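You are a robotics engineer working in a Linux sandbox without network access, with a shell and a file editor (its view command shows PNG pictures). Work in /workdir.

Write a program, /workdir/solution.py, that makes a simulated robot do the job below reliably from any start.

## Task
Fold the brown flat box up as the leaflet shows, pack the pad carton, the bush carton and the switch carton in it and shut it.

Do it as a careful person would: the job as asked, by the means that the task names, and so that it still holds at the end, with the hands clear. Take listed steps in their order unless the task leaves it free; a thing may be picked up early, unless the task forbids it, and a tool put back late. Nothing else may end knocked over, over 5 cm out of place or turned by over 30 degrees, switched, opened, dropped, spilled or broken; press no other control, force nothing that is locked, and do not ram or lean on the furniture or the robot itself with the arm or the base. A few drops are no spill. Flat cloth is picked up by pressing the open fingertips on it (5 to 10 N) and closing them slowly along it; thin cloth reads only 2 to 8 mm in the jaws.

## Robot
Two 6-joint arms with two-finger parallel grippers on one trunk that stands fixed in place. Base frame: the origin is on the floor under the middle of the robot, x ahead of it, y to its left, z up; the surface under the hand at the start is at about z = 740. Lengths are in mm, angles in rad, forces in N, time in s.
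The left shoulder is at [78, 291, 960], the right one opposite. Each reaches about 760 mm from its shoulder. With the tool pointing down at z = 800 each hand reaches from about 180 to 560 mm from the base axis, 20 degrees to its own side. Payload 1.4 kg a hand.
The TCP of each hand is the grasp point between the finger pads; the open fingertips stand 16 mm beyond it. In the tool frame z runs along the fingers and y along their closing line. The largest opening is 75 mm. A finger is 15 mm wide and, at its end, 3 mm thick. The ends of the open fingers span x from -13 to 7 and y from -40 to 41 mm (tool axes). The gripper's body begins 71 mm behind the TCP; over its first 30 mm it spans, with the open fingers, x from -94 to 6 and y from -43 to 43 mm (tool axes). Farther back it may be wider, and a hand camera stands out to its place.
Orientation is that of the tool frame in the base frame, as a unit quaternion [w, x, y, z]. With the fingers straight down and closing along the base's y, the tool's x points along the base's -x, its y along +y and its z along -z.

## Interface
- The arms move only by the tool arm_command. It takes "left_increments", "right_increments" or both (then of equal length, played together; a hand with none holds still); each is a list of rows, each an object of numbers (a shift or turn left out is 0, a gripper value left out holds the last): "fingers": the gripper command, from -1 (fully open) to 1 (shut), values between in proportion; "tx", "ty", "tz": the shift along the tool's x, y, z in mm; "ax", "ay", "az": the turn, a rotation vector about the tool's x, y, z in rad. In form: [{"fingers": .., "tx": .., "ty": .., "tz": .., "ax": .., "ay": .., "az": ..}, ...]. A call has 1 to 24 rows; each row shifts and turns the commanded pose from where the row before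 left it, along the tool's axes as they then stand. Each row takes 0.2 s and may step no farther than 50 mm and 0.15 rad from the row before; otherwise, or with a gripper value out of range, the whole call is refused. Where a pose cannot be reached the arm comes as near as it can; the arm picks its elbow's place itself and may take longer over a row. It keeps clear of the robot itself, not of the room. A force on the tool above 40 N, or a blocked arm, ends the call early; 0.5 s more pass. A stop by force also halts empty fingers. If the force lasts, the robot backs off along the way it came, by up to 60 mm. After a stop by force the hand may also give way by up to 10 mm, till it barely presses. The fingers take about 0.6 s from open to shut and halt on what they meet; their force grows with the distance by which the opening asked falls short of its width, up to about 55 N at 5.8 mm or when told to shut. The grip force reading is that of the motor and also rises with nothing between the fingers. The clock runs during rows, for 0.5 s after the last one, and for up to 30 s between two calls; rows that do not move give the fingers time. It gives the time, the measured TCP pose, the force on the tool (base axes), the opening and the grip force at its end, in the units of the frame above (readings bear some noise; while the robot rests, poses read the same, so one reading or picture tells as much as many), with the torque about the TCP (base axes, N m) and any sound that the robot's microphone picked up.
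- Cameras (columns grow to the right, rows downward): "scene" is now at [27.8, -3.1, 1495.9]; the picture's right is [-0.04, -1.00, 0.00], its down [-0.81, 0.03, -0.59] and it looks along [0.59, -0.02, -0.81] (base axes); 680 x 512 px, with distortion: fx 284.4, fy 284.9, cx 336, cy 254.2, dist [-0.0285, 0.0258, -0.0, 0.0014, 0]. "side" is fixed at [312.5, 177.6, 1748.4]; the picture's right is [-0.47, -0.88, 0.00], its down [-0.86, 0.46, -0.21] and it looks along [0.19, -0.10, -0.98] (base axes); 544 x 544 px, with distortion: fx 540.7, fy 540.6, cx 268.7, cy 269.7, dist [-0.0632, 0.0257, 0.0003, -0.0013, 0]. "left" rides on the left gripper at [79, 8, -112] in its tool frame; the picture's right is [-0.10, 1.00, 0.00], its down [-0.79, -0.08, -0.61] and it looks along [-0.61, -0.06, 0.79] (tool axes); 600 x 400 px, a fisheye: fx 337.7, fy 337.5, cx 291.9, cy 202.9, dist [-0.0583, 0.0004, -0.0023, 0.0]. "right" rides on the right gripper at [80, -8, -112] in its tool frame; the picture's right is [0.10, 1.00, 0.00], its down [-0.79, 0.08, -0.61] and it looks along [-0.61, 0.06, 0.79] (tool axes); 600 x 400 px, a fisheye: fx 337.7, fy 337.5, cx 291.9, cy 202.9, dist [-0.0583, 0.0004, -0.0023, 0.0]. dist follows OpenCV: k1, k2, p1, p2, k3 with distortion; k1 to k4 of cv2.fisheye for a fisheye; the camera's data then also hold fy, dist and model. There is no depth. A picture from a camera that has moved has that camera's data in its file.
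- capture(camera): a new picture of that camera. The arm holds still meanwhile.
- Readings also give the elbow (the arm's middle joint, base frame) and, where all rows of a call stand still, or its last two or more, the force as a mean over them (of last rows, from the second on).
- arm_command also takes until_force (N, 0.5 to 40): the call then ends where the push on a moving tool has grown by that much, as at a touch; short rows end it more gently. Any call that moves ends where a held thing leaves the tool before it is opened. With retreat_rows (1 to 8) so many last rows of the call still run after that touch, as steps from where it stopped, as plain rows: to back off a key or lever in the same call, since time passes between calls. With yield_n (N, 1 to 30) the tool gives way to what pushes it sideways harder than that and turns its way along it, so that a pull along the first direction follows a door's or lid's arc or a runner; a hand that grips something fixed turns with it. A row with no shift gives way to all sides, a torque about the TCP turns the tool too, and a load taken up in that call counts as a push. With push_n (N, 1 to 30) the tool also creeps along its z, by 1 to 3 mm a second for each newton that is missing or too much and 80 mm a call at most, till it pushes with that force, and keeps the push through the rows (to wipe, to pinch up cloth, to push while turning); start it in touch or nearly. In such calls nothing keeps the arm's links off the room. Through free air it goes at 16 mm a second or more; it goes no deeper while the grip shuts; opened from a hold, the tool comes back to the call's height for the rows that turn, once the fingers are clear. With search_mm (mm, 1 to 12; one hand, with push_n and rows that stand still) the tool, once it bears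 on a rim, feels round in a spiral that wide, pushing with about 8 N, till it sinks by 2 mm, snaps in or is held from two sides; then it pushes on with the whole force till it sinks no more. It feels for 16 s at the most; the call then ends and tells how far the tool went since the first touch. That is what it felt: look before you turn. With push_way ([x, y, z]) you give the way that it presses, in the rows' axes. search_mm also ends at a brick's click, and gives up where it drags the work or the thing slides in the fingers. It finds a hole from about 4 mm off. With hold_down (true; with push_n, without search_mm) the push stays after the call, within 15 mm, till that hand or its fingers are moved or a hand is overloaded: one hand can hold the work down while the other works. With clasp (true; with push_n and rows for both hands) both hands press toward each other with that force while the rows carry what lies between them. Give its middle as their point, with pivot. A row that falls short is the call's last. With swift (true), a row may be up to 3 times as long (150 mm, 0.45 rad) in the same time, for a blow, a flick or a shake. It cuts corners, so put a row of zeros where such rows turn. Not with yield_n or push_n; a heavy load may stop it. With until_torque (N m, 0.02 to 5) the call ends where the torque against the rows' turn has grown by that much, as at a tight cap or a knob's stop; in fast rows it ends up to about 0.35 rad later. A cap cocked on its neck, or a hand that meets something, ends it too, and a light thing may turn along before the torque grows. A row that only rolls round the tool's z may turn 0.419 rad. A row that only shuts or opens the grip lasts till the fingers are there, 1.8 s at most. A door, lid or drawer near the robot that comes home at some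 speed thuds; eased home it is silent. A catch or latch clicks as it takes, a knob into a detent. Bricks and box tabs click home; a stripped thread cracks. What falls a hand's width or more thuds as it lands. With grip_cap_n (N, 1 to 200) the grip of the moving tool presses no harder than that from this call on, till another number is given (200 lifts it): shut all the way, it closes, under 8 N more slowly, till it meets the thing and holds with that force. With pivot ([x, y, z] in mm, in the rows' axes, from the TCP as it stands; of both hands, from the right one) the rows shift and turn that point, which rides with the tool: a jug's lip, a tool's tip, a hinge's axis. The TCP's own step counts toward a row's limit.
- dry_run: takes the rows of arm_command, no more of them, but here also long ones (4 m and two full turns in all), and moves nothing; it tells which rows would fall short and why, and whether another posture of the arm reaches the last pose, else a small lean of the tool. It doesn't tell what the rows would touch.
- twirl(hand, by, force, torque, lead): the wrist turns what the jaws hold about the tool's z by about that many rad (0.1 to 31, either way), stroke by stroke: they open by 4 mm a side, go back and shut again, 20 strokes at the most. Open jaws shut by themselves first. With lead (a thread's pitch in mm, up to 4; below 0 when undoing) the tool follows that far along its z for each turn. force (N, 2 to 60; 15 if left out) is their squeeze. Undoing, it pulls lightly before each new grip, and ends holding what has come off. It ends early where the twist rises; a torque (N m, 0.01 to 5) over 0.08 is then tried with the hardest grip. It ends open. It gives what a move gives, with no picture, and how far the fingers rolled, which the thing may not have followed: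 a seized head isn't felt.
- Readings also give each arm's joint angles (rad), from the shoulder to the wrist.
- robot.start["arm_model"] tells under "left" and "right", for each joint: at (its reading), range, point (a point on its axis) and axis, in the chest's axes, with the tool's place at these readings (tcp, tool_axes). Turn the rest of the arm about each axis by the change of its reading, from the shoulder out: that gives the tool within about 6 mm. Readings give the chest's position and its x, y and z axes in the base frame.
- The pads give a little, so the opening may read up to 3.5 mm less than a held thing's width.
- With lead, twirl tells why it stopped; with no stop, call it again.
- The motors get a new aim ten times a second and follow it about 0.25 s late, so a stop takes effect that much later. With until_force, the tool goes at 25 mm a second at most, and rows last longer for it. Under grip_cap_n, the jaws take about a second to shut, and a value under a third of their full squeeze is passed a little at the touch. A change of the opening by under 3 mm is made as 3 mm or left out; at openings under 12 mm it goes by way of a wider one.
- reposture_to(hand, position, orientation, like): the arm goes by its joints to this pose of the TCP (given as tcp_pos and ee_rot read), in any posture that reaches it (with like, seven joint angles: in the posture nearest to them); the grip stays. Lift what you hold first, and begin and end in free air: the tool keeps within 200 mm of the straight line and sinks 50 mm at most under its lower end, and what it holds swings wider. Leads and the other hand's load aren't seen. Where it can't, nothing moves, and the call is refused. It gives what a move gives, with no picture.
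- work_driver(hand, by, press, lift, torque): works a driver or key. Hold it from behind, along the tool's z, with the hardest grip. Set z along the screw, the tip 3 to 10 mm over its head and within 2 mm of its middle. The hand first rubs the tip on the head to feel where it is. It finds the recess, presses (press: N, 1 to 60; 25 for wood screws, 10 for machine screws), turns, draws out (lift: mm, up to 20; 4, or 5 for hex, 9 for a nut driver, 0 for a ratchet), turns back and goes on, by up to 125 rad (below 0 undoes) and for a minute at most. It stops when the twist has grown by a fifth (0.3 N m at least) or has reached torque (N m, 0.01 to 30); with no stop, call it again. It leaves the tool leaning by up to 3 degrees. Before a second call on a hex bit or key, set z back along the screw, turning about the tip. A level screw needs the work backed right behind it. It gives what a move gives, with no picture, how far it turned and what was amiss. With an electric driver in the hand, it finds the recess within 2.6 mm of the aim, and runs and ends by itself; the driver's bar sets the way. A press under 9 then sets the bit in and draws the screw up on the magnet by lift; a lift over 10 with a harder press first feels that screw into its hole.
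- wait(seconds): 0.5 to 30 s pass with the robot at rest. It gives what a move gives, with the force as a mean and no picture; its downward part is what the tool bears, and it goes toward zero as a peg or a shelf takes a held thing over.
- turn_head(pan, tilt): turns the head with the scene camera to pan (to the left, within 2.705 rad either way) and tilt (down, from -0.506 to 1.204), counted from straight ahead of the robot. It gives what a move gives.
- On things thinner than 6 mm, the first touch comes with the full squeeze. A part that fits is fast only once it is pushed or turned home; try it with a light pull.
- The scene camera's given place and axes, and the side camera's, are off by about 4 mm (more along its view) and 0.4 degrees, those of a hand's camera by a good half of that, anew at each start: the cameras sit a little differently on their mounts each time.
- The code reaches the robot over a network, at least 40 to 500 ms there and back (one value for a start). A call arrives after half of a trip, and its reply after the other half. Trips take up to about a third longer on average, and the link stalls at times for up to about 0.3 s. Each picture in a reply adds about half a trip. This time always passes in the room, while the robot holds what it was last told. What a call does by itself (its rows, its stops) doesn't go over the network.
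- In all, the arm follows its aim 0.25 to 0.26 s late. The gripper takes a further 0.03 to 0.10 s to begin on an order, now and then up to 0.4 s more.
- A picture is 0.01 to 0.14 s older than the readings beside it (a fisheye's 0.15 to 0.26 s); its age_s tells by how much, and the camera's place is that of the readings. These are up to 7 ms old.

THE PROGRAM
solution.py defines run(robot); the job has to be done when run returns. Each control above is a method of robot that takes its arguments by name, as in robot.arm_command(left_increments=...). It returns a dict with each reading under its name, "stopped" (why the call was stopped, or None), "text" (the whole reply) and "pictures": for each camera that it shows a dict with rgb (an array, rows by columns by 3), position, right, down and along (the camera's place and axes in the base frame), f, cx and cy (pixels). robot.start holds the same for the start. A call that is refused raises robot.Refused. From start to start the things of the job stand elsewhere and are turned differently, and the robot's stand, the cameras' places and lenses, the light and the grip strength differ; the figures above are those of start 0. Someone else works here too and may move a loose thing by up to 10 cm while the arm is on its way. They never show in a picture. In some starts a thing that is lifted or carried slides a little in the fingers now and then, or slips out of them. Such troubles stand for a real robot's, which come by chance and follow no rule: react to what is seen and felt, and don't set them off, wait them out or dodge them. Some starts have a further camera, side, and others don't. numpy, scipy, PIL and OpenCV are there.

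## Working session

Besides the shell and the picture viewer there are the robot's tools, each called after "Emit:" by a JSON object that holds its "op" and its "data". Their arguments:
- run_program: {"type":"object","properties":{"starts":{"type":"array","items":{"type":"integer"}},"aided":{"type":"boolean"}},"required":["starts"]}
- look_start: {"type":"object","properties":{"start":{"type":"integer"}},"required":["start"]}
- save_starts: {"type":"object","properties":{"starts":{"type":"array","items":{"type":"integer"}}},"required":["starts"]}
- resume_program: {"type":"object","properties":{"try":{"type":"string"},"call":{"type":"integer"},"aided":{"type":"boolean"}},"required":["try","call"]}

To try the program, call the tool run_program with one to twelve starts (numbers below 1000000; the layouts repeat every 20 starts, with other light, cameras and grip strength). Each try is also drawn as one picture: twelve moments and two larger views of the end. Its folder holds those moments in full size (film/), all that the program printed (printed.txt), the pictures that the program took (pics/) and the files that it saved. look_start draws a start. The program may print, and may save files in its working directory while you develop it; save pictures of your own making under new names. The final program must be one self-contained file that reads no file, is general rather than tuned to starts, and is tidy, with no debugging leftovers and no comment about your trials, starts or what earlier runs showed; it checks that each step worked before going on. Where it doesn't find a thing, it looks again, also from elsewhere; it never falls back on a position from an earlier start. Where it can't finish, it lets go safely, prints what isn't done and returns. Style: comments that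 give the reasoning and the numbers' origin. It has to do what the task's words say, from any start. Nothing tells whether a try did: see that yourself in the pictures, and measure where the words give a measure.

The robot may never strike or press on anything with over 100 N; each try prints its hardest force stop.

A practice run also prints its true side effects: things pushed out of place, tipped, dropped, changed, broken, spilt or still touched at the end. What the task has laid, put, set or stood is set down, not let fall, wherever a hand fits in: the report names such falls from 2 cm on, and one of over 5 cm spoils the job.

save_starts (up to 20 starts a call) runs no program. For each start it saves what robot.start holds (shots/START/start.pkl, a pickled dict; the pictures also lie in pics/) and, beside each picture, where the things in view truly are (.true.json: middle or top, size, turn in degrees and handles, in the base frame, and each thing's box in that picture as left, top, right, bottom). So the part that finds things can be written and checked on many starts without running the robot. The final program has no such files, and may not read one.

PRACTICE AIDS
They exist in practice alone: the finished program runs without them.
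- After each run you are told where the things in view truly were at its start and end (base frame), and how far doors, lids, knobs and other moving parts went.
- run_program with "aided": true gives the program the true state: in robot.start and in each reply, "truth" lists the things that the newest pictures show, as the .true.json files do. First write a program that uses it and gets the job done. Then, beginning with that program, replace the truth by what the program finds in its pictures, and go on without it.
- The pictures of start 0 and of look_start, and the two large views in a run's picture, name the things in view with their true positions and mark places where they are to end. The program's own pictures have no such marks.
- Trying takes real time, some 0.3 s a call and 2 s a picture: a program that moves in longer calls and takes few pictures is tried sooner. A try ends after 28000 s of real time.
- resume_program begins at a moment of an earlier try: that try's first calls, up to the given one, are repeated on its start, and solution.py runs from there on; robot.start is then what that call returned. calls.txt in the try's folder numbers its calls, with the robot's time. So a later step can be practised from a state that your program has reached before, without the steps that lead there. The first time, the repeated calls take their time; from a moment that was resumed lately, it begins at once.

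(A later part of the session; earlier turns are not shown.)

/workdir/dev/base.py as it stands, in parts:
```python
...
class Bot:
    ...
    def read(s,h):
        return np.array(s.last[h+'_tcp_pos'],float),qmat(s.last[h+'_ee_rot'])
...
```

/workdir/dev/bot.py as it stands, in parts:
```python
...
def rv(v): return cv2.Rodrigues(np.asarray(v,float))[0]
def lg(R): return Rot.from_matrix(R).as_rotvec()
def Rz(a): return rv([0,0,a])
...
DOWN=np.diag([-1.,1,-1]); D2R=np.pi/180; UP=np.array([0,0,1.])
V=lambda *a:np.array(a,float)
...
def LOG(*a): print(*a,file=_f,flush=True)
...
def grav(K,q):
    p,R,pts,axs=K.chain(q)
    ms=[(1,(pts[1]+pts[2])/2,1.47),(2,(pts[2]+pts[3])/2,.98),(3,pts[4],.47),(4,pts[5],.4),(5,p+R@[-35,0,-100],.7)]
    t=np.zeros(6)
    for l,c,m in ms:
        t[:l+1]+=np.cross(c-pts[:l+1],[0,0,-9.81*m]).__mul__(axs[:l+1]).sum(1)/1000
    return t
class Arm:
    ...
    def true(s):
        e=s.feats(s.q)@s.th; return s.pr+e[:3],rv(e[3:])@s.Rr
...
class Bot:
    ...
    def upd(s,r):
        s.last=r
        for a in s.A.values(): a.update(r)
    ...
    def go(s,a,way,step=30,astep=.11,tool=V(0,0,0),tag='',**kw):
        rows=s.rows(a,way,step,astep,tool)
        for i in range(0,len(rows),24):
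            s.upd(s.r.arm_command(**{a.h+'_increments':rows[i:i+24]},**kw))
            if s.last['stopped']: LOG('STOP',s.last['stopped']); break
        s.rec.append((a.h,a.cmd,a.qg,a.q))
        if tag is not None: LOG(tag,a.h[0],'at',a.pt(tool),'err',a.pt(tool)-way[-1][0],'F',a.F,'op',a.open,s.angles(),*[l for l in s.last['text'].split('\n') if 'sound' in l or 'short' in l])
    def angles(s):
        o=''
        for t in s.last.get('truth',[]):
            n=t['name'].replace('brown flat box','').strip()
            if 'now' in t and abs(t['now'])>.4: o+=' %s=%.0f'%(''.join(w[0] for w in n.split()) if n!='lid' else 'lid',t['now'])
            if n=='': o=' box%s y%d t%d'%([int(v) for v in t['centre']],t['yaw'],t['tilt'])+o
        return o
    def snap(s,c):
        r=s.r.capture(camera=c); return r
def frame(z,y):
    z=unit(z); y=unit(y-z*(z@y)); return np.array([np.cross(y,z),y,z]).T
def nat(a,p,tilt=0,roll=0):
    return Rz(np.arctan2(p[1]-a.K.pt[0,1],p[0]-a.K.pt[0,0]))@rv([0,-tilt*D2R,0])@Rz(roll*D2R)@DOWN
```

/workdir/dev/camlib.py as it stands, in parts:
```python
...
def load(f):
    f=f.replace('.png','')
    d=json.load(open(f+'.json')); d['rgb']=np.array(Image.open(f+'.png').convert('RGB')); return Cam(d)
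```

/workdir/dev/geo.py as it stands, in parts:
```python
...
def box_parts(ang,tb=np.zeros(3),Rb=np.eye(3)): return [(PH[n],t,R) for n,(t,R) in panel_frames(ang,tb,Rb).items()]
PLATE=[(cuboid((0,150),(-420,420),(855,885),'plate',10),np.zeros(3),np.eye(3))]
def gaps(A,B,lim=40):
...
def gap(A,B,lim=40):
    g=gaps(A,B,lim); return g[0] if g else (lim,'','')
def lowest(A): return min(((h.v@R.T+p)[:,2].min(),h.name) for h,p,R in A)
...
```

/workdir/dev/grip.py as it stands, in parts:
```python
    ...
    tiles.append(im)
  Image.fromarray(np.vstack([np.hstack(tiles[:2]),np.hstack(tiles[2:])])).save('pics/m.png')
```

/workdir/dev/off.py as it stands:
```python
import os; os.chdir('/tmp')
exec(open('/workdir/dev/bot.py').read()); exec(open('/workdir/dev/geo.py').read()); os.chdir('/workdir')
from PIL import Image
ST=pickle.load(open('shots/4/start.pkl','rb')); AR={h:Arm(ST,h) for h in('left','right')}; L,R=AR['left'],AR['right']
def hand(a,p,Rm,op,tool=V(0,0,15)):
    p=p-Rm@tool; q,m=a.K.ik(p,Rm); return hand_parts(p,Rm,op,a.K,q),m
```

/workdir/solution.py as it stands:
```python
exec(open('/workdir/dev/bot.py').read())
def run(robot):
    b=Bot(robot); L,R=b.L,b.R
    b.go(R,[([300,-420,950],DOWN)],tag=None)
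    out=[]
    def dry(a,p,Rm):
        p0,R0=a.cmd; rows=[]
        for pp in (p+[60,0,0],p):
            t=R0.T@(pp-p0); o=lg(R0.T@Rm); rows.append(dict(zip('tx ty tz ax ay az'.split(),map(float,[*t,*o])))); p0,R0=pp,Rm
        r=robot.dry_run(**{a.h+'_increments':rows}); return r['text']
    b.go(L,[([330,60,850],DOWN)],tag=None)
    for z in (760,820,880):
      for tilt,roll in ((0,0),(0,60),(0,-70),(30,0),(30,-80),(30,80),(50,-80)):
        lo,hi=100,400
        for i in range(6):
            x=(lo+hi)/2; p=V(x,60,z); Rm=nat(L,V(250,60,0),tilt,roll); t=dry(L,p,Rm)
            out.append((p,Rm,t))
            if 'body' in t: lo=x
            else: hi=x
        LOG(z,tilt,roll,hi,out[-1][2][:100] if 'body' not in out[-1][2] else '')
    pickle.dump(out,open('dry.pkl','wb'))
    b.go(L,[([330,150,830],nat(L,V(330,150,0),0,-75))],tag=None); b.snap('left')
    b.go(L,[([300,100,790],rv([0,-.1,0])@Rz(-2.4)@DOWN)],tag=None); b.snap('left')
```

View /workdir/pics/leaf0.png

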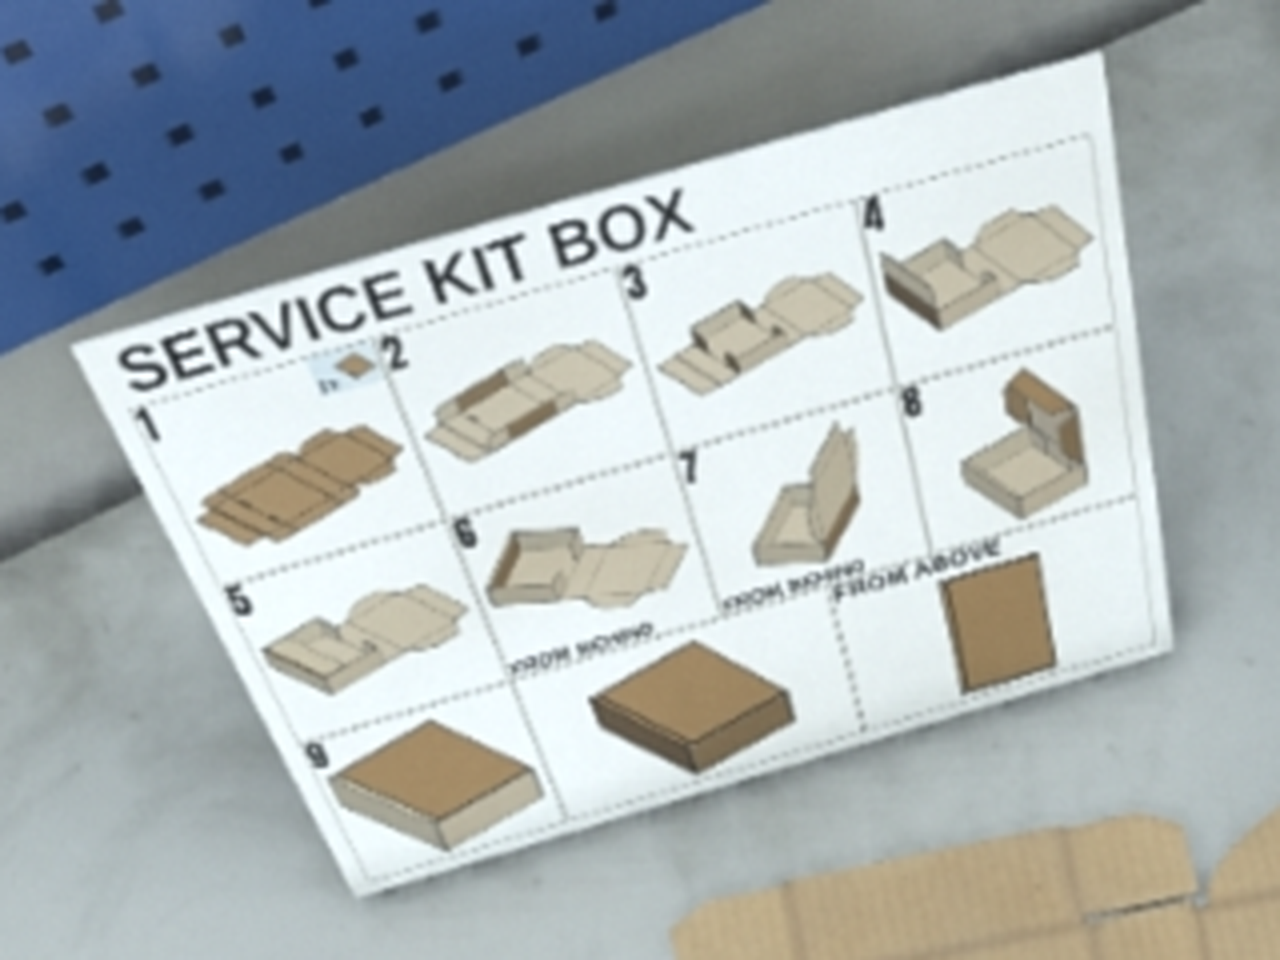

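View /workdir/pics/scenes0.png

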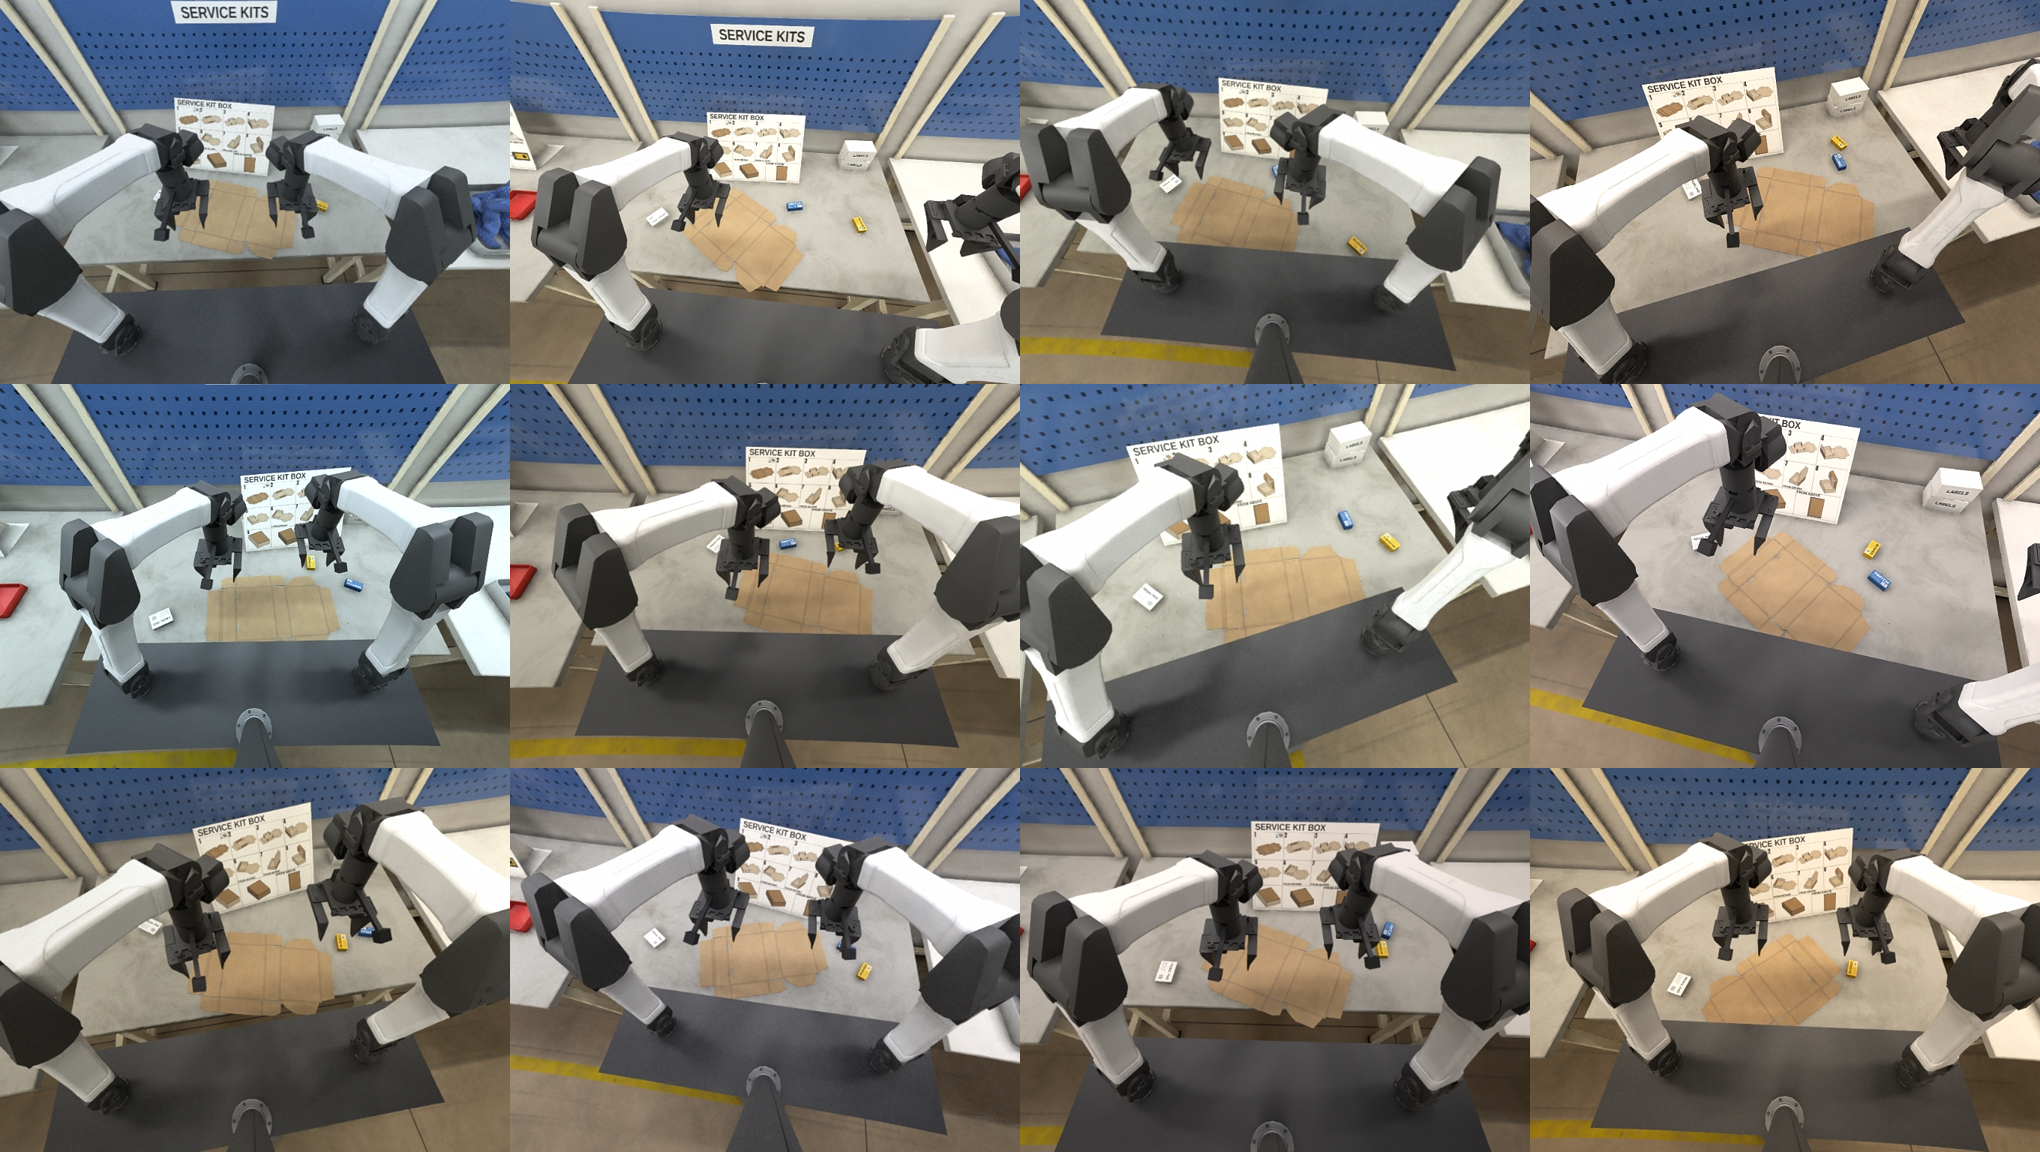

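```bash
cd /workdir; sed -i "s/PLATE=\[(cuboid((0,150),(-420,420),(855,885)/PLATE=[(cuboid((0,162),(-420,420),(805,862)/" dev/geo.py
cat > /tmp/t1.py <<'E'
exec(open('/workdir/dev/off.py').read())
tb=V(295.1,-14.3,740); Rb=Rz(182.2*D2R); W=lambda x,y,z:tb+Rb@V(x,y,z)
out=-Rb[:,0]
T=V(0,37.5,15)
for hx,hy,tilt,roll in [(-40,60,30,0),(-40,60,35,40),(-40,60,35,-40),(-20,60,35,0),(-30,100,30,0),(-60,100,30,0)]:
  Rh=nat(R,W(hx,hy,0),tilt,roll); H,m=hand(R,W(hx,hy,3),Rh,0)
  print(hx,hy,tilt,roll,'m%.2f'%m,gap(H,PLATE),lowest(H))
  for al in (0,8,12):
    Rs=frame(-out*np.sin(al*D2R)-UP*np.cos(al*D2R),V(1,0,0))
    o=[]
    for r,z in ((60,0),(28,30),(0,42),(-38,15)):
        A,m=hand(L,W(-101.5-r,-45,z),Rs,75,T); o.append(('%.2f'%m,gap(A,H)))
    print('   ',al,o)
E
python3 /tmp/t1.py
```

```text
-40 60 30 0 m0.69 (30.6, 'cam', 'plate') (np.float64(739.75), 'tip+')
    0 [('0.64', (-2.5, 'body', 'tail-')), ('0.64', (-14.6, 'body', 'body')), ('0.67', (-14.5, 'body', 'body')), ('0.82', (-14.7, 'motor', 'body'))]
    8 [('0.41', (-2.3, 'tail-', 'tail-')), ('0.44', (-14.7, 'tail-', 'body')), ('0.48', (-14.2, 'body', 'body')), ('0.65', (-18.0, 'motor', 'body'))]
    12 [('0.27', (-1.6, 'tail-', 'tail-')), ('0.33', (-15.0, 'tail-', 'body')), ('0.39', (-14.5, 'body', 'body')), ('0.56', (-14.9, 'motor', 'body'))]
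-40 60 35 40 m0.56 (40, '', '') (np.float64(739.4066215755012), 'tip+')
    0 [('0.64', (14.2, 'tail-', 'body')), ('0.64', (-14.8, 'tail-', 'body')), ('0.67', (-14.6, 'tail-', 'body')), ('0.82', (-15.5, 'motor', 'gear'))]
    8 [('0.41', (14.8, 'tail-', 'body')), ('0.44', (-10.6, 'tail-', 'body')), ('0.48', (-15.0, 'tail-', 'body')), ('0.65', (-14.9, 'body', 'tail+'))]
    12 [('0.27', (19.3, 'tail-', 'body')), ('0.33', (-8.4, 'tail-', 'body')), ('0.39', (-12.7, 'tail-', 'body')), ('0.56', (-15.0, 'tail-', 'body'))]
-40 60 35 -40 m0.56 (17.7, 'cam', 'plate') (np.float64(739.4066215755012), 'tip-')
    0 [('0.64', (7.8, 'body', 'body')), ('0.64', (3.2, 'body', 'body')), ('0.67', (4.5, 'body', 'body')), ('0.82', (-1.7, 'body', 'body'))]
    8 [('0.41', (9.0, 'body', 'body')), ('0.44', (5.7, 'body', 'body')), ('0.48', (5.4, 'body', 'body')), ('0.65', (-0.5, 'body', 'body'))]
    12 [('0.27', (8.0, 'tail-', 'body')), ('0.33', (6.1, 'body', 'body')), ('0.39', (6.6, 'body', 'body')), ('0.56', (0.5, 'body', 'body'))]
-20 60 35 0 m0.52 (11.4, 'cam', 'plate') (np.float64(739.2717531637181), 'tip+')
    0 [('0.64', (10.6, 'tail-', 'tail-')), ('0.64', (-9.7, 'tail-', 'body')), ('0.67', (-14.9, 'tail-', 'body')), ('0.82', (-15.0, 'body', 'body'))]
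    8 [('0.41', (13.4, 'tail-', 'tail-')), ('0.44', (-10.6, 'tail-', 'body')), ('0.48', (-14.6, 'tail-', 'body')), ('0.65', (-14.9, 'body', 'tail+'))]
    12 [('0.27', (13.0, 'tail-', 'body')), ('0.33', (-6.3, 'tail-', 'body')), ('0.39', (-11.1, 'tail-', 'body')), ('0.56', (-14.6, 'body', 'tail+'))]
-30 100 30 0 m0.55 (20.5, 'cam', 'plate') (np.float64(739.75), 'tip+')
    0 [('0.64', (15.2, 'body', 'tail+')), ('0.64', (-3.9, 'body', 'body')), ('0.67', (-6.6, 'body', 'body')), ('0.82', (-8.2, 'gear', 'body'))]
    8 [('0.41', (13.3, 'tail-', 'tail+')), ('0.44', (-4.2, 'tail-', 'body')), ('0.48', (-4.0, 'body', 'body')), ('0.65', (-7.9, 'body', 'body'))]
    12 [('0.27', (16.0, 'tail-', 'tail+')), ('0.33', (-1.8, 'tail-', 'body')), ('0.39', (-3.2, 'tail-', 'body')), ('0.56', (-9.1, 'body', 'body'))]
-60 100 30 0 m0.66 (37.6, 'cam', 'plate') (np.float64(739.75), 'tip+')
    0 [('0.64', (6.7, 'body', 'body')), ('0.64', (-10.2, 'body', 'body')), ('0.67', (-7.3, 'body', 'body')), ('0.82', (-3.3, 'body', 'body'))]
    8 [('0.41', (4.9, 'body', 'body')), ('0.44', (-7.7, 'body', 'body')), ('0.48', (-6.8, 'body', 'body')), ('0.65', (-6.2, 'body', 'body'))]
    12 [('0.27', (6.9, 'tail-', 'body')), ('0.33', (-5.4, 'body', 'body')), ('0.39', (-5.1, 'body', 'body')), ('0.56', (-7.4, 'body', 'body'))]
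```

```bash
cd /workdir; cat > /tmp/t1.py <<'E'
exec(open('/workdir/dev/off.py').read())
tb=V(295.1,-14.3,740); Rb=Rz(182.2*D2R); W=lambda x,y,z:tb+Rb@V(x,y,z)
out=-Rb[:,0]
T=V(0,37.5,15)
for hx,hy,tilt,roll in [(-45,60,42,-60),(-45,60,45,-90),(-45,60,45,90),(-45,60,40,-40),(-45,30,50,-80)]:
  Rh=nat(R,W(hx,hy,0),tilt,roll); H,m=hand(R,W(hx,hy,3),Rh,0)
  print(hx,hy,tilt,roll,'m%.2f'%m,gap(H,PLATE),lowest(H))
  for al in (12,):
    Rs=frame(-out*np.sin(al*D2R)-UP*np.cos(al*D2R),V(1,0,0))
    o=[]
    for r,z in ((60,0),(28,30),(0,42),(-38,15)):
        A,m=hand(L,W(-101.5-r,-45,z),Rs,75,T); o.append(('%.2f'%m,gap(A,H),gap(A,PLATE)))
    print('   ',al,o)
E
python3 /tmp/t1.py
```

```text
-45 60 42 -60 m0.43 (11.3, 'cam', 'plate') (np.float64(739.6663573222207), 'tip-')
    12 [('0.27', (27.6, 'tail-', 'body'), (40, '', '')), ('0.33', (26.3, 'body', 'body'), (40, '', '')), ('0.39', (27.3, 'body', 'body'), (40, '', '')), ('0.56', (10.8, 'body', 'body'), (40, '', ''))]
-45 60 45 -90 m0.35 (21.8, 'cam', 'plate') (np.float64(741.5857864376269), 'tip-')
    12 [('0.27', (39.6, 'tail-', 'body'), (40, '', '')), ('0.33', (36.0, 'body', 'body'), (40, '', '')), ('0.39', (31.9, 'body', 'body'), (40, '', '')), ('0.56', (16.0, 'tail-', 'cam'), (40, '', ''))]
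-45 60 45 90 m0.35 (16.9, 'arm', 'plate') (np.float64(741.5857864376269), 'tip+')
    12 [('0.27', (40, '', ''), (40, '', '')), ('0.33', (34.3, 'body', 'body'), (40, '', '')), ('0.39', (30.2, 'body', 'body'), (40, '', '')), ('0.56', (-1.9, 'tail-', 'body'), (40, '', ''))]
-45 60 40 -40 m0.49 (16.3, 'cam', 'plate') (np.float64(738.9730229803773), 'tip-')
    12 [('0.27', (13.6, 'tail-', 'body'), (40, '', '')), ('0.33', (11.0, 'body', 'body'), (40, '', '')), ('0.39', (10.9, 'body', 'body'), (40, '', '')), ('0.56', (4.3, 'body', 'body'), (40, '', ''))]
-45 30 50 -80 m0.39 (9.4, 'cam', 'plate') (np.float64(740.6265425463923), 'tip-')
    12 [('0.27', (26.0, 'tail-', 'body'), (40, '', '')), ('0.33', (29.9, 'tail-', 'body'), (40, '', '')), ('0.39', (27.7, 'body', 'body'), (40, '', '')), ('0.56', (3.5, 'tail-', 'body'), (40, '', ''))]
```

```bash
cd /workdir; cat > dev/e6.py <<'E'
exec(open('/workdir/dev/bot.py').read())
def run(robot):
    b=Bot(robot); L,R=b.L,b.R
    for h,th in pickle.load(open('/workdir/dev/cal4.pkl','rb')).items(): b.A[h].th=th; b.A[h].goal=b.A[h].true()
    tb=V(295.1,-14.3,740); Rb=Rz(182.2*D2R); W=lambda x,y,z:tb+Rb@V(x,y,z)
    TIP=V(0,0,15)
    b.go(R,[([300,-420,950],DOWN)],tag=None); b.go(L,[([300,420,950],DOWN)],tag=None); b.snap('side')
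    Rh=nat(R,W(-55,60,0),45,-85)
    b.go(R,[(W(-80,80,160),nat(R,W(-55,60,0),20,-85),1),(W(-55,60,15),Rh)],tool=TIP,tag=None)
    b.go(R,[(W(-55,60,-25),Rh)],tool=TIP,step=5,tag='hold')
    out=-Rb[:,0]; al=12*D2R
    Rs=frame(-out*np.sin(al)-UP*np.cos(al),V(1,0,0)); T=V(0,37.5,15)
    S=lambda r,z:W(-101.5-r,-45,z)
    A=lambda th,r=42:S(r*np.cos(th*D2R)+2*np.sin(th*D2R),1.5+r*np.sin(th*D2R)-2*np.cos(th*D2R))
    b.go(L,[(S(59,90),Rs,-1),(S(59,15),Rs)],tool=T,tag=None)
    b.go(L,[(S(59,-4),Rs)],tool=T,step=5,tag='down')
    b.go(L,[(S(25,-1),Rs)],tool=T,step=5,tag='in')
    for r,z in ((25,10),(24,17),(21,24),(18,30),(13,33),(10,35)): b.go(L,[(S(r,z),Rs)],tool=T,step=3,tag='up')
    prev=80
    for th in (80,100,120,140,160):
        b.go(L,[(A(t),Rs) for t in range(prev,th+1,5)],tool=T,step=5,tag='push%d'%th)
        b.go(L,[(A(t),Rs) for t in range(th,max(th-65,40),-8)],tool=T,step=8,tag='back')
        b.upd(robot.wait(seconds=10)); LOG(b.angles())
        prev=max(th-60,50)
    b.snap('left')
E
cp dev/e6.py solution.py
```

```text
(no output)
```

Emit:
{"op": "run_program", "data": {"starts": [4], "aided": true}}

```text
start 4: the program ran to its end; ended at 113 s after 30 calls; force stops 0; side effects: kit box is still touched; picture: runs/012_start4/film.png
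truly, at the start (base frame, mm): brown flat box middle [295.0, -14.0, 741.0], turned -178.0 degrees; pad carton middle [271.0, 326.0, 748.0], turned 116.0 degrees; brown flat box inside top [295.0, -16.0, 743.0], turned -178.0 degrees; bush carton middle [503.0, -250.0, 750.0], turned -6.0 degrees; switch carton middle [396.0, -402.0, 751.0], turned 65.0 degrees; brown flat box front wall middle [291.0, 83.0, 741.0], turned to -0.0 degrees (shut 90.0, open 0.0); brown flat box wall top middle [290.0, 112.0, 741.0], turned to -0.0 degrees (shut 90.0, open 0.0); brown flat box left lid wing middle [419.0, -202.0, 741.0], turned to 0.0 degrees (shut 90.0, open 0.0); brown flat box inner wall middle [289.0, 140.0, 741.0], turned to -0.0 degrees (shut 90.0, open 0.0); brown flat box lid middle [303.0, -203.0, 741.0], turned to 0.0 degrees (shut 90.0, open 0.0); brown flat box left front ear middle [418.0, 89.0, 741.0], turned to -0.0 degrees (shut 90.0, open 0.0); brown flat box left back ear middle [426.0, -106.0, 741.0], turned to 0.0 degrees (shut 90.0, open 0.0); brown flat box back wall middle [299.0, -111.0, 741.0], turned to -0.0 degrees (shut 90.0, open 0.0); brown flat box lid flap middle [306.0, -291.0, 741.0], turned to 0.0 degrees (shut 90.0, open 0.0); brown flat box left side middle [422.0, -9.0, 741.0], turned to 0.0 degrees (shut 90.0, open 0.0); brown flat box right front ear middle [164.0, 78.0, 741.0], turned to -0.0 degrees (shut 90.0, open 0.0)
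truly, at the end (base frame, mm): brown flat box middle [294.0, -15.0, 741.0], turned -174.0 degrees; pad carton middle [271.0, 326.0, 748.0], turned 116.0 degrees; brown flat box inside top [294.0, -17.0, 743.0], turned -174.0 degrees; bush carton middle [503.0, -250.0, 750.0], turned -6.0 degrees; switch carton middle [396.0, -402.0, 751.0], turned 65.0 degrees; brown flat box back wall middle [303.0, -112.0, 741.0], turned to 0.0 degrees (shut 90.0, open 0.0); brown flat box left back ear middle [430.0, -99.0, 742.0], turned to 0.0 degrees (shut 90.0, open 0.0); brown flat box left side middle [420.0, -2.0, 742.0], turned to 1.0 degrees (shut 90.0, open 0.0); brown flat box left front ear middle [410.0, 95.0, 742.0], turned to -0.0 degrees (shut 90.0, open 0.0); brown flat box front wall middle [284.0, 82.0, 742.0], turned to -0.0 degrees (shut 90.0, open 0.0); brown flat box wall top middle [281.0, 110.0, 742.0], turned to -0.0 degrees (shut 90.0, open 0.0); brown flat box left lid wing middle [428.0, -195.0, 741.0], turned to 0.0 degrees (shut 90.0, open 0.0); brown flat box lid middle [312.0, -203.0, 742.0], turned to -0.0 degrees (shut 90.0, open 0.0); brown flat box inner wall middle [278.0, 139.0, 742.0], turned to -0.0 degrees (shut 90.0, open 0.0); brown flat box right back ear middle [177.0, -124.0, 742.0], turned to 0.0 degrees (shut 90.0, open 0.0); brown flat box right side middle [167.0, -28.0, 742.0], turned to 0.0 degrees (shut 90.0, open 0.0)
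truly, parts that move: brown flat box front wall turns from 90 (shut) to 0 (open) degrees: -0 at the start, -0 to -0 on the way, -0 at the end; brown flat box wall top turns from 90 (shut) to 0 (open) degrees: -0 at the start, -0 to -0 on the way, -0 at the end; brown flat box left lid wing turns from 90 (shut) to 0 (open) degrees: 0 at the start, 0 to 0 on the way, 0 at the end; brown flat box inner wall turns from 90 (shut) to 0 (open) degrees: -0 at the start, -0 to -0 on the way, -0 at the end; brown flat box lid turns from 90 (shut) to 0 (open) degrees: 0 at the start, 0 to 0 on the way, -0 at the end; brown flat box left front ear turns from 90 (shut) to 0 (open) degrees: -0 at the start, -0 to -0 on the way, -0 at the end; brown flat box left back ear turns from 90 (shut) to 0 (open) degrees: 0 at the start, 0 to 0 on the way, 0 at the end; brown flat box back wall turns from 90 (shut) to 0 (open) degrees: -0 at the start, -0 to -0 on the way, 0 at the end
```

```bash
cd /workdir; cat runs/012_start4/log.txt
```

```text
hold r at [371.2 -58.9 744.7] err [18.9 13.3 29.7] F [-1.2 -2.   6.3] op 0.0  box[297, -12, 741] y-178 t0
down l at [457.   37.8 743.7] err [3.3 1.  7.7] F [-2.4  1.6  1. ] op 75.0  box[297, -12, 741] y-178 t0
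in l at [443.7  36.4 739.9] err [23.9  0.9  0.9] F [ 7.2 -1.   0.1] op 75.0  box[297, -12, 741] y-177 t0
up l at [438.2  40.3 741.9] err [18.4  4.8 -8.1] F [ 1.5  2.  -1.3] op 75.0  box[293, -15, 741] y-175 t0 ls=2
up l at [422.4  40.1 748.2] err [ 3.7  4.6 -8.8] F [ 1.1 -1.2 -0.6] op 75.0  box[293, -16, 741] y-174 t0 ls=1
up l at [418.6  38.5 756.3] err [ 2.8  3.1 -7.7] F [ 2.1 -1.6 -1.4] op 75.0  box[293, -16, 741] y-174 t0 ls=1
up l at [416.3  37.9 763.4] err [ 3.6  2.7 -6.6] F [ 2.3 -1.8 -0.6] op 75.0  box[293, -16, 741] y-174 t0 ls=1
up l at [410.1  38.3 767.2] err [ 2.3  3.2 -5.8] F [ 5.3 -3.1 -1. ] op 75.0  box[293, -16, 741] y-174 t0 ls=1
up l at [405.9  39.2 768.4] err [ 1.1  4.2 -6.6] F [ 3.8 -2.1 -1.3] op 75.0  box[293, -16, 741] y-174 t0 ls=1
push80 l at [406.3  38.9 774.7] err [ 2.3  4.  -7.8] F [ 4.3 -3.  -0.6] op 75.0  box[293, -16, 741] y-174 t0 ls=1
back l at [424.1  35.4 774.5] err [-0.3 -0.3  3.2] F [-4.3  3.4  0.1] op 75.0  box[293, -16, 741] y-174 t0 ls=1
 box[293, -16, 741] y-174 t0 ls=1
push100 l at [390.5  39.4 777.5] err [ 1.   5.1 -5.7] F [ 2.9 -1.8  0.8] op 75.0  box[293, -16, 741] y-174 t0 ls=1
back l at [425.6  35.5 773. ] err [-0.8 -0.3  3.7] F [-2.6  1.3  1.6] op 75.0  box[293, -16, 741] y-174 t0 ls=1
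 box[293, -16, 741] y-174 t0 ls=1
push120 l at [376.6  37.8 773.5] err [ 1.   3.9 -5.4] F [ 4.  -3.1 -0.2] op 75.0  box[293, -15, 741] y-174 t0 ls=1
back l at [419.   34.6 777.9] err [-0.9 -0.9  2.7] F [-1.4  0.9  0.2] op 75.0  box[293, -15, 741] y-174 t0 ls=1
 box[293, -15, 741] y-174 t0 ls=1
push140 l at [365.3  38.2 765.6] err [ 1.4  4.8 -4.5] F [ 1.2 -0.7 -0.2] op 75.0  box[293, -15, 741] y-174 t0 ls=1
back l at [407.7  33.1 783.9] err [ 0.8 -2.   2.2] F [-3.4  2.4 -0.9] op 75.0  box[293, -15, 741] y-174 t0 ls=1
 box[293, -15, 741] y-174 t0 ls=1
push160 l at [358.8  36.2 755. ] err [ 2.7  3.1 -2.8] F [ 2.5 -0.8 -0.2] op 75.0  box[293, -15, 741] y-174 t0 ls=1
back l at [391.7  33.3 786.4] err [-0.7 -1.2  2.9] F [-2.6  1.9 -0.5] op 75.0  box[293, -15, 741] y-174 t0 ls=1
 box[294, -15, 741] y-174 t0 ls=1
```

View /workdir/runs/012_start4/film.png

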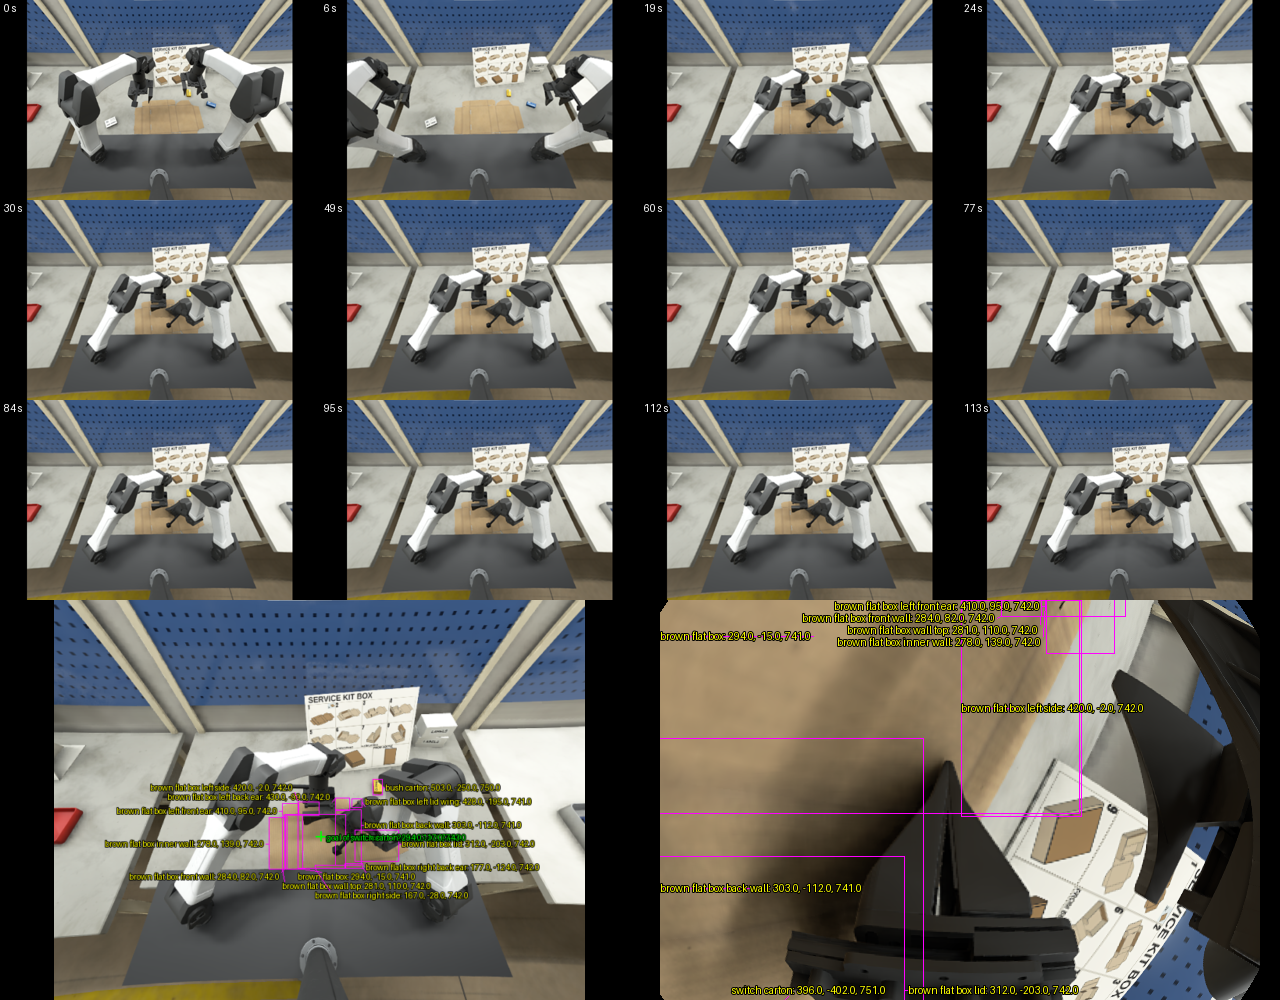

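```bash
cd /workdir; python3 - <<'E'
s=open('dev/bot.py').read()
s=s.replace("s.rec.append((a.h,a.cmd,a.qg,a.q))","s.rec.append(dict(h=a.h,cmd=a.cmd,qg=a.qg,q=a.q,pr=a.pr,Rr=a.Rr,F=a.F,M=np.array(s.last[a.h+'_wrist_torque']),tag=tag))")
open('dev/bot.py','w').write(s)
E
cat > dev/e7.py <<'E'
exec(open('/workdir/dev/bot.py').read())
def run(robot):
    b=Bot(robot); L,R=b.L,b.R; rng=np.random.default_rng(1)
    TIP=V(0,0,15)
    b.go(R,[([300,-420,950],DOWN)],tag=None); b.go(L,[([300,420,950],DOWN)],tag=None); b.snap('side')
    T={t['name']:t for t in b.snap('scene')['truth']}; c=np.array(T['brown flat box']['centre'])
    for a,sg in ((L,1),(R,-1)):
        for k in range(7):
            p=V(rng.uniform(300,420),sg*rng.uniform(0,250),rng.uniform(830,900)); Rm=nat(a,p,rng.uniform(0,35),rng.uniform(-60,60))
            b.go(a,[(p,Rm,1)],tag='far')
            for j in range(3):
                b.go(a,[(p+rng.normal(size=3)*6,Rm@rv(rng.normal(size=3)*.03))],tag='near')
        for tilt,roll in ((10,0),(30,-70*sg)):
            p=V(max(c[0],340),c[1]+sg*20,743); Rm=nat(a,p,tilt,roll)
            b.go(a,[(p+V(0,0,80),Rm),(p+V(0,0,10),Rm)],tool=TIP,tag='far')
            for d in ((0,0,-10),(0,0,-25),(0,0,-40),(0,12,-40),(0,-12,-40),(-12,0,-40),(0,0,-20),(0,0,60)):
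                b.go(a,[(p+V(*d),Rm)],tool=TIP,step=8,tag='press')
        b.go(a,[([300,sg*420,950],DOWN)],tag='far')
    pickle.dump((robot.start['arm_model'],robot.start['chest position'],robot.start['chest axes'],b.rec),open('rec.pkl','wb'))
E
cp dev/e7.py solution.py
```

```text
(no output)
```

Emit:
{"op": "run_program", "data": {"starts": [4,25], "aided": true}}

```text
start 4: the program ran to its end; ended at 148 s after 98 calls; force stops 0; side effects: none; picture: runs/013_start4/film.png
truly, at the start (base frame, mm): brown flat box middle [295.0, -14.0, 741.0], turned -178.0 degrees; pad carton middle [271.0, 326.0, 748.0], turned 116.0 degrees; brown flat box inside top [295.0, -16.0, 743.0], turned -178.0 degrees; bush carton middle [503.0, -250.0, 750.0], turned -6.0 degrees; switch carton middle [396.0, -402.0, 751.0], turned 65.0 degrees; brown flat box front wall middle [291.0, 83.0, 741.0], turned to -0.0 degrees (shut 90.0, open 0.0); brown flat box wall top middle [290.0, 112.0, 741.0], turned to -0.0 degrees (shut 90.0, open 0.0); brown flat box left lid wing middle [419.0, -202.0, 741.0], turned to 0.0 degrees (shut 90.0, open 0.0); brown flat box inner wall middle [289.0, 140.0, 741.0], turned to -0.0 degrees (shut 90.0, open 0.0); brown flat box lid middle [303.0, -203.0, 741.0], turned to 0.0 degrees (shut 90.0, open 0.0); brown flat box left front ear middle [418.0, 89.0, 741.0], turned to -0.0 degrees (shut 90.0, open 0.0); brown flat box left back ear middle [426.0, -106.0, 741.0], turned to 0.0 degrees (shut 90.0, open 0.0); brown flat box back wall middle [299.0, -111.0, 741.0], turned to -0.0 degrees (shut 90.0, open 0.0); brown flat box lid flap middle [306.0, -291.0, 741.0], turned to 0.0 degrees (shut 90.0, open 0.0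); brown flat box left side middle [422.0, -9.0, 741.0], turned to 0.0 degrees (shut 90.0, open 0.0); brown flat box right front ear middle [164.0, 78.0, 741.0], turned to -0.0 degrees (shut 90.0, open 0.0)
truly, at the end (base frame, mm): brown flat box middle [326.0, -16.0, 742.0], turned -177.0 degrees; pad carton middle [271.0, 326.0, 748.0], turned 116.0 degrees; brown flat box inside top [327.0, -17.0, 743.0], turned -177.0 degrees; bush carton middle [517.0, -250.0, 750.0], turned -13.0 degrees; switch carton middle [396.0, -402.0, 751.0], turned 65.0 degrees; brown flat box lid flap middle [339.0, -292.0, 741.0], turned to -0.0 degrees (shut 90.0, open 0.0); brown flat box lid middle [335.0, -205.0, 742.0], turned to -0.0 degrees (shut 90.0, open 0.0); brown flat box right lid wing middle [219.0, -213.0, 742.0], turned to 0.1 degrees (shut 90.0, open 0.0); brown flat box left lid wing middle [451.0, -203.0, 742.0], turned to 0.2 degrees (shut 90.0, open 0.0); brown flat box inner wall middle [320.0, 139.0, 742.0], turned to -0.0 degrees (shut 90.0, open 0.0); brown flat box wall top middle [321.0, 110.0, 742.0], turned to 0.0 degrees (shut 90.0, open 0.0); brown flat box back wall middle [331.0, -113.0, 742.0], turned to -0.0 degrees (shut 90.0, open 0.0); brown flat box right back ear middle [204.0, -118.0, 742.0], turned to 0.2 degrees (shut 90.0, open 0.0); brown flat box front wall middle [322.0, 82.0, 742.0], turned to 0.0 degrees (shut 90.0, open 0.0); brown flat box left back ear middle [458.0, -107.0, 742.0], turned to 0.1 degrees (shut 90.0, open 0.0); brown flat box right front ear middle [195.0, 76.0, 742.0], turned to 0.0 degrees (shut 90.0, open 0.0)
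truly, parts that move: brown flat box front wall turns from 90 (shut) to 0 (open) degrees: -0 at the start, -0 to -0 on the way, 0 at the end; brown flat box wall top turns from 90 (shut) to 0 (open) degrees: -0 at the start, -0 to -0 on the way, 0 at the end; brown flat box left lid wing turns from 90 (shut) to 0 (open) degrees: 0 at the start, 0 to 0.2 on the way, 0.2 at the end; brown flat box inner wall turns from 90 (shut) to 0 (open) degrees: -0 at the start, -0 to -0 on the way, -0 at the end; brown flat box lid turns from 90 (shut) to 0 (open) degrees: 0 at the start, 0 to 0 on the way, -0 at the end; brown flat box left front ear turns from 90 (shut) to 0 (open) degrees: -0 at the start, -0 to -0 on the way, 0 at the end; brown flat box left back ear turns from 90 (shut) to 0 (open) degrees: 0 at the start, 0 to 0.1 on the way, 0.1 at the end; brown flat box back wall turns from 90 (shut) to 0 (open) degrees: -0 at the start, -0 to 0.1 on the way, -0 at the end

start 25: the program ran to its end; ended at 126 s after 98 calls; force stops 0; side effects: none; picture: runs/013_start25/film.png
truly, at the start (base frame, mm): brown flat box middle [336.0, -81.0, 741.0], turned 167.0 degrees; pad carton middle [535.0, 195.0, 748.0], turned -36.0 degrees; brown flat box inside top [336.0, -83.0, 743.0], turned 167.0 degrees; bush carton middle [541.0, -308.0, 750.0], turned -63.0 degrees; switch carton middle [542.0, -86.0, 751.0], turned -76.0 degrees; brown flat box back wall middle [314.0, -176.0, 741.0], turned to -0.0 degrees (shut 90.0, open 0.0); brown flat box inner wall middle [371.0, 70.0, 741.0], turned to -0.0 degrees (shut 90.0, open 0.0); brown flat box wall top middle [365.0, 42.0, 741.0], turned to -0.0 degrees (shut 90.0, open 0.0); brown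 flat box lid middle [294.0, -265.0, 741.0], turned to -0.0 degrees (shut 90.0, open 0.0); brown flat box front wall middle [358.0, 14.0, 741.0], turned to -0.0 degrees (shut 90.0, open 0.0); brown flat box left back ear middle [438.0, -204.0, 741.0], turned to 0.0 degrees (shut 90.0, open 0.0); brown flat box right front ear middle [234.0, 43.0, 741.0], turned to -0.0 degrees (shut 90.0, open 0.0); brown flat box left lid wing middle [406.0, -294.0, 741.0], turned to 0.0 degrees (shut 90.0, open 0.0); brown flat box left side middle [460.0, -110.0, 741.0], turned to 0.0 degrees (shut 90.0, open 0.0); brown flat box right back ear middle [191.0, -147.0, 741.0], turned to 0.0 degrees (shut 90.0, open 0.0); brown flat box right lid wing middle [180.0, -242.0, 741.0], turned to 0.0 degrees (shut 90.0, open 0.0)
truly, at the end (base frame, mm): brown flat box middle [372.0, -84.0, 742.0], turned 169.0 degrees; pad carton middle [535.0, 195.0, 748.0], turned -36.0 degrees; brown flat box inside top [371.0, -85.0, 743.0], turned 169.0 degrees; bush carton middle [541.0, -308.0, 750.0], turned -63.0 degrees; switch carton middle [566.0, -93.0, 751.0], turned -102.0 degrees; brown flat box lid flap middle [319.0, -355.0, 741.0], turned to 0.0 degrees (shut 90.0, open 0.0); brown flat box lid middle [336.0, -269.0, 742.0], turned to -0.0 degrees (shut 90.0, open 0.0); brown flat box right lid wing middle [221.0, -250.0, 742.0], turned to 0.2 degrees (shut 90.0, open 0.0); brown flat box left lid wing middle [449.0, -294.0, 742.0], turned to 0.1 degrees (shut 90.0, open 0.0); brown flat box back wall middle [353.0, -179.0, 742.0], turned to 0.0 degrees (shut 90.0, open 0.0); brown flat box right back ear middle [229.0, -155.0, 742.0], turned to 0.3 degrees (shut 90.0, open 0.0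); brown flat box left back ear middle [478.0, -203.0, 742.0], turned to 0.3 degrees (shut 90.0, open 0.0); brown flat box right side middle [247.0, -60.0, 742.0], turned to 0.3 degrees (shut 90.0, open 0.0); brown flat box inner wall middle [401.0, 68.0, 742.0], turned to 0.0 degrees (shut 90.0, open 0.0); brown flat box left side middle [497.0, -108.0, 742.0], turned to 0.3 degrees (shut 90.0, open 0.0); brown flat box right front ear middle [265.0, 36.0, 742.0], turned to 0.0 degrees (shut 90.0, open 0.0)
truly, parts that move: brown flat box back wall turns from 90 (shut) to 0 (open) degrees: -0 at the start, -0 to 0.1 on the way, 0 at the end; brown flat box inner wall turns from 90 (shut) to 0 (open) degrees: -0 at the start, -0 to -0 on the way, 0 at the end; brown flat box wall top turns from 90 (shut) to 0 (open) degrees: -0 at the start, -0 to -0 on the way, 0 at the end; brown flat box lid turns from 90 (shut) to 0 (open) degrees: -0 at the start, -0.1 to -0 on the way, -0 at the end; brown flat box front wall turns from 90 (shut) to 0 (open) degrees: -0 at the start, -0 to 0.1 on the way, 0 at the end; brown flat box left back ear turns from 90 (shut) to 0 (open) degrees: 0 at the start, 0 to 0.3 on the way, 0.3 at the end; brown flat box right front ear turns from 90 (shut) to 0 (open) degrees: -0 at the start, -0 to -0 on the way, 0 at the end; brown flat box left lid wing turns from 90 (shut) to 0 (open) degrees: 0 at the start, 0 to 0.1 on the way, 0.1 at the end
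```

```bash
cd /workdir; cat > dev/stiff.py <<'E'
exec(open('/workdir/dev/off.py').read())
import matplotlib; matplotlib.use('Agg'); import matplotlib.pyplot as plt
np.set_printoptions(precision=2)
fig,ax=plt.subplots(4,6,figsize=(18,11)); row=0
for run in ('013_start4','013_start25'):
    am,cp,ca,rec=pickle.load(open(f'runs/{run}/rec.pkl','rb')); st={'arm_model':am,'chest position':cp,'chest axes':ca}
    for h in('left','right'):
        K=Kin(st,h); rs=[r for r in rec if r['h']==h]
        D=[];T=[];S=[];tags=[];G=[];res=[]; prev=None
        for r in rs:
            p,Rm,Jq=K.jac(r['q']); res.append(np.r_[p-r['pr'],lg(Rm@r['Rr'].T)*1000])
            qm,_=K.ik(r['pr'],r['Rr'],r['q']); qc,_=K.ik(*r['cmd'],r['q'])
            D.append(qc-qm); T.append(Jq.T@np.r_[r['F']/1000,r['M']]); S.append(qc-prev if prev is not None else qc*0); prev=qc; tags.append(r['tag']); G.append(grav(K,r['q']))
        D,T,S,G=map(np.array,(D,T,S,G)); tags=np.array(tags,dtype=object)
        print(run,h,'fk res',np.abs(res).max(0))
        for j in range(6):
            A=np.c_[D[:,j],G[:,j],np.ones(len(D))]; c=np.linalg.lstsq(A,-T[:,j],rcond=None)[0]
            fr=(tags=='far')&(np.abs(S[:,j])>.04)
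            B=np.c_[np.sign(S[fr,j]),G[fr,j],np.ones(fr.sum())]; d=np.linalg.lstsq(B,D[fr,j],rcond=None)[0]
            print('  j',j,'K,g,c',c,'sd %.3f'%np.std(A@c+T[:,j]),' dead(mrad),g,c',d*1000,'sd %.2f'%(1000*np.std(B@d-D[fr,j])))
            for t,col in(('far','b'),('near','g'),('press','r')):
                k=tags==t; ax[row,j].plot(np.clip(S[k,j],-.1,.1),D[k,j],col+'.')
            ax[row,j].grid()
        row+=1
plt.tight_layout(); plt.savefig('pics/m.png',dpi=70)
E
python3 dev/stiff.py
```

```text
Traceback (most recent call last):
  File "/workdir/dev/stiff.py", line 2, in <module>
    import matplotlib; matplotlib.use('Agg'); import matplotlib.pyplot as plt
    ^^^^^^^^^^^^^^^^^
ModuleNotFoundError: No module named 'matplotlib'
```

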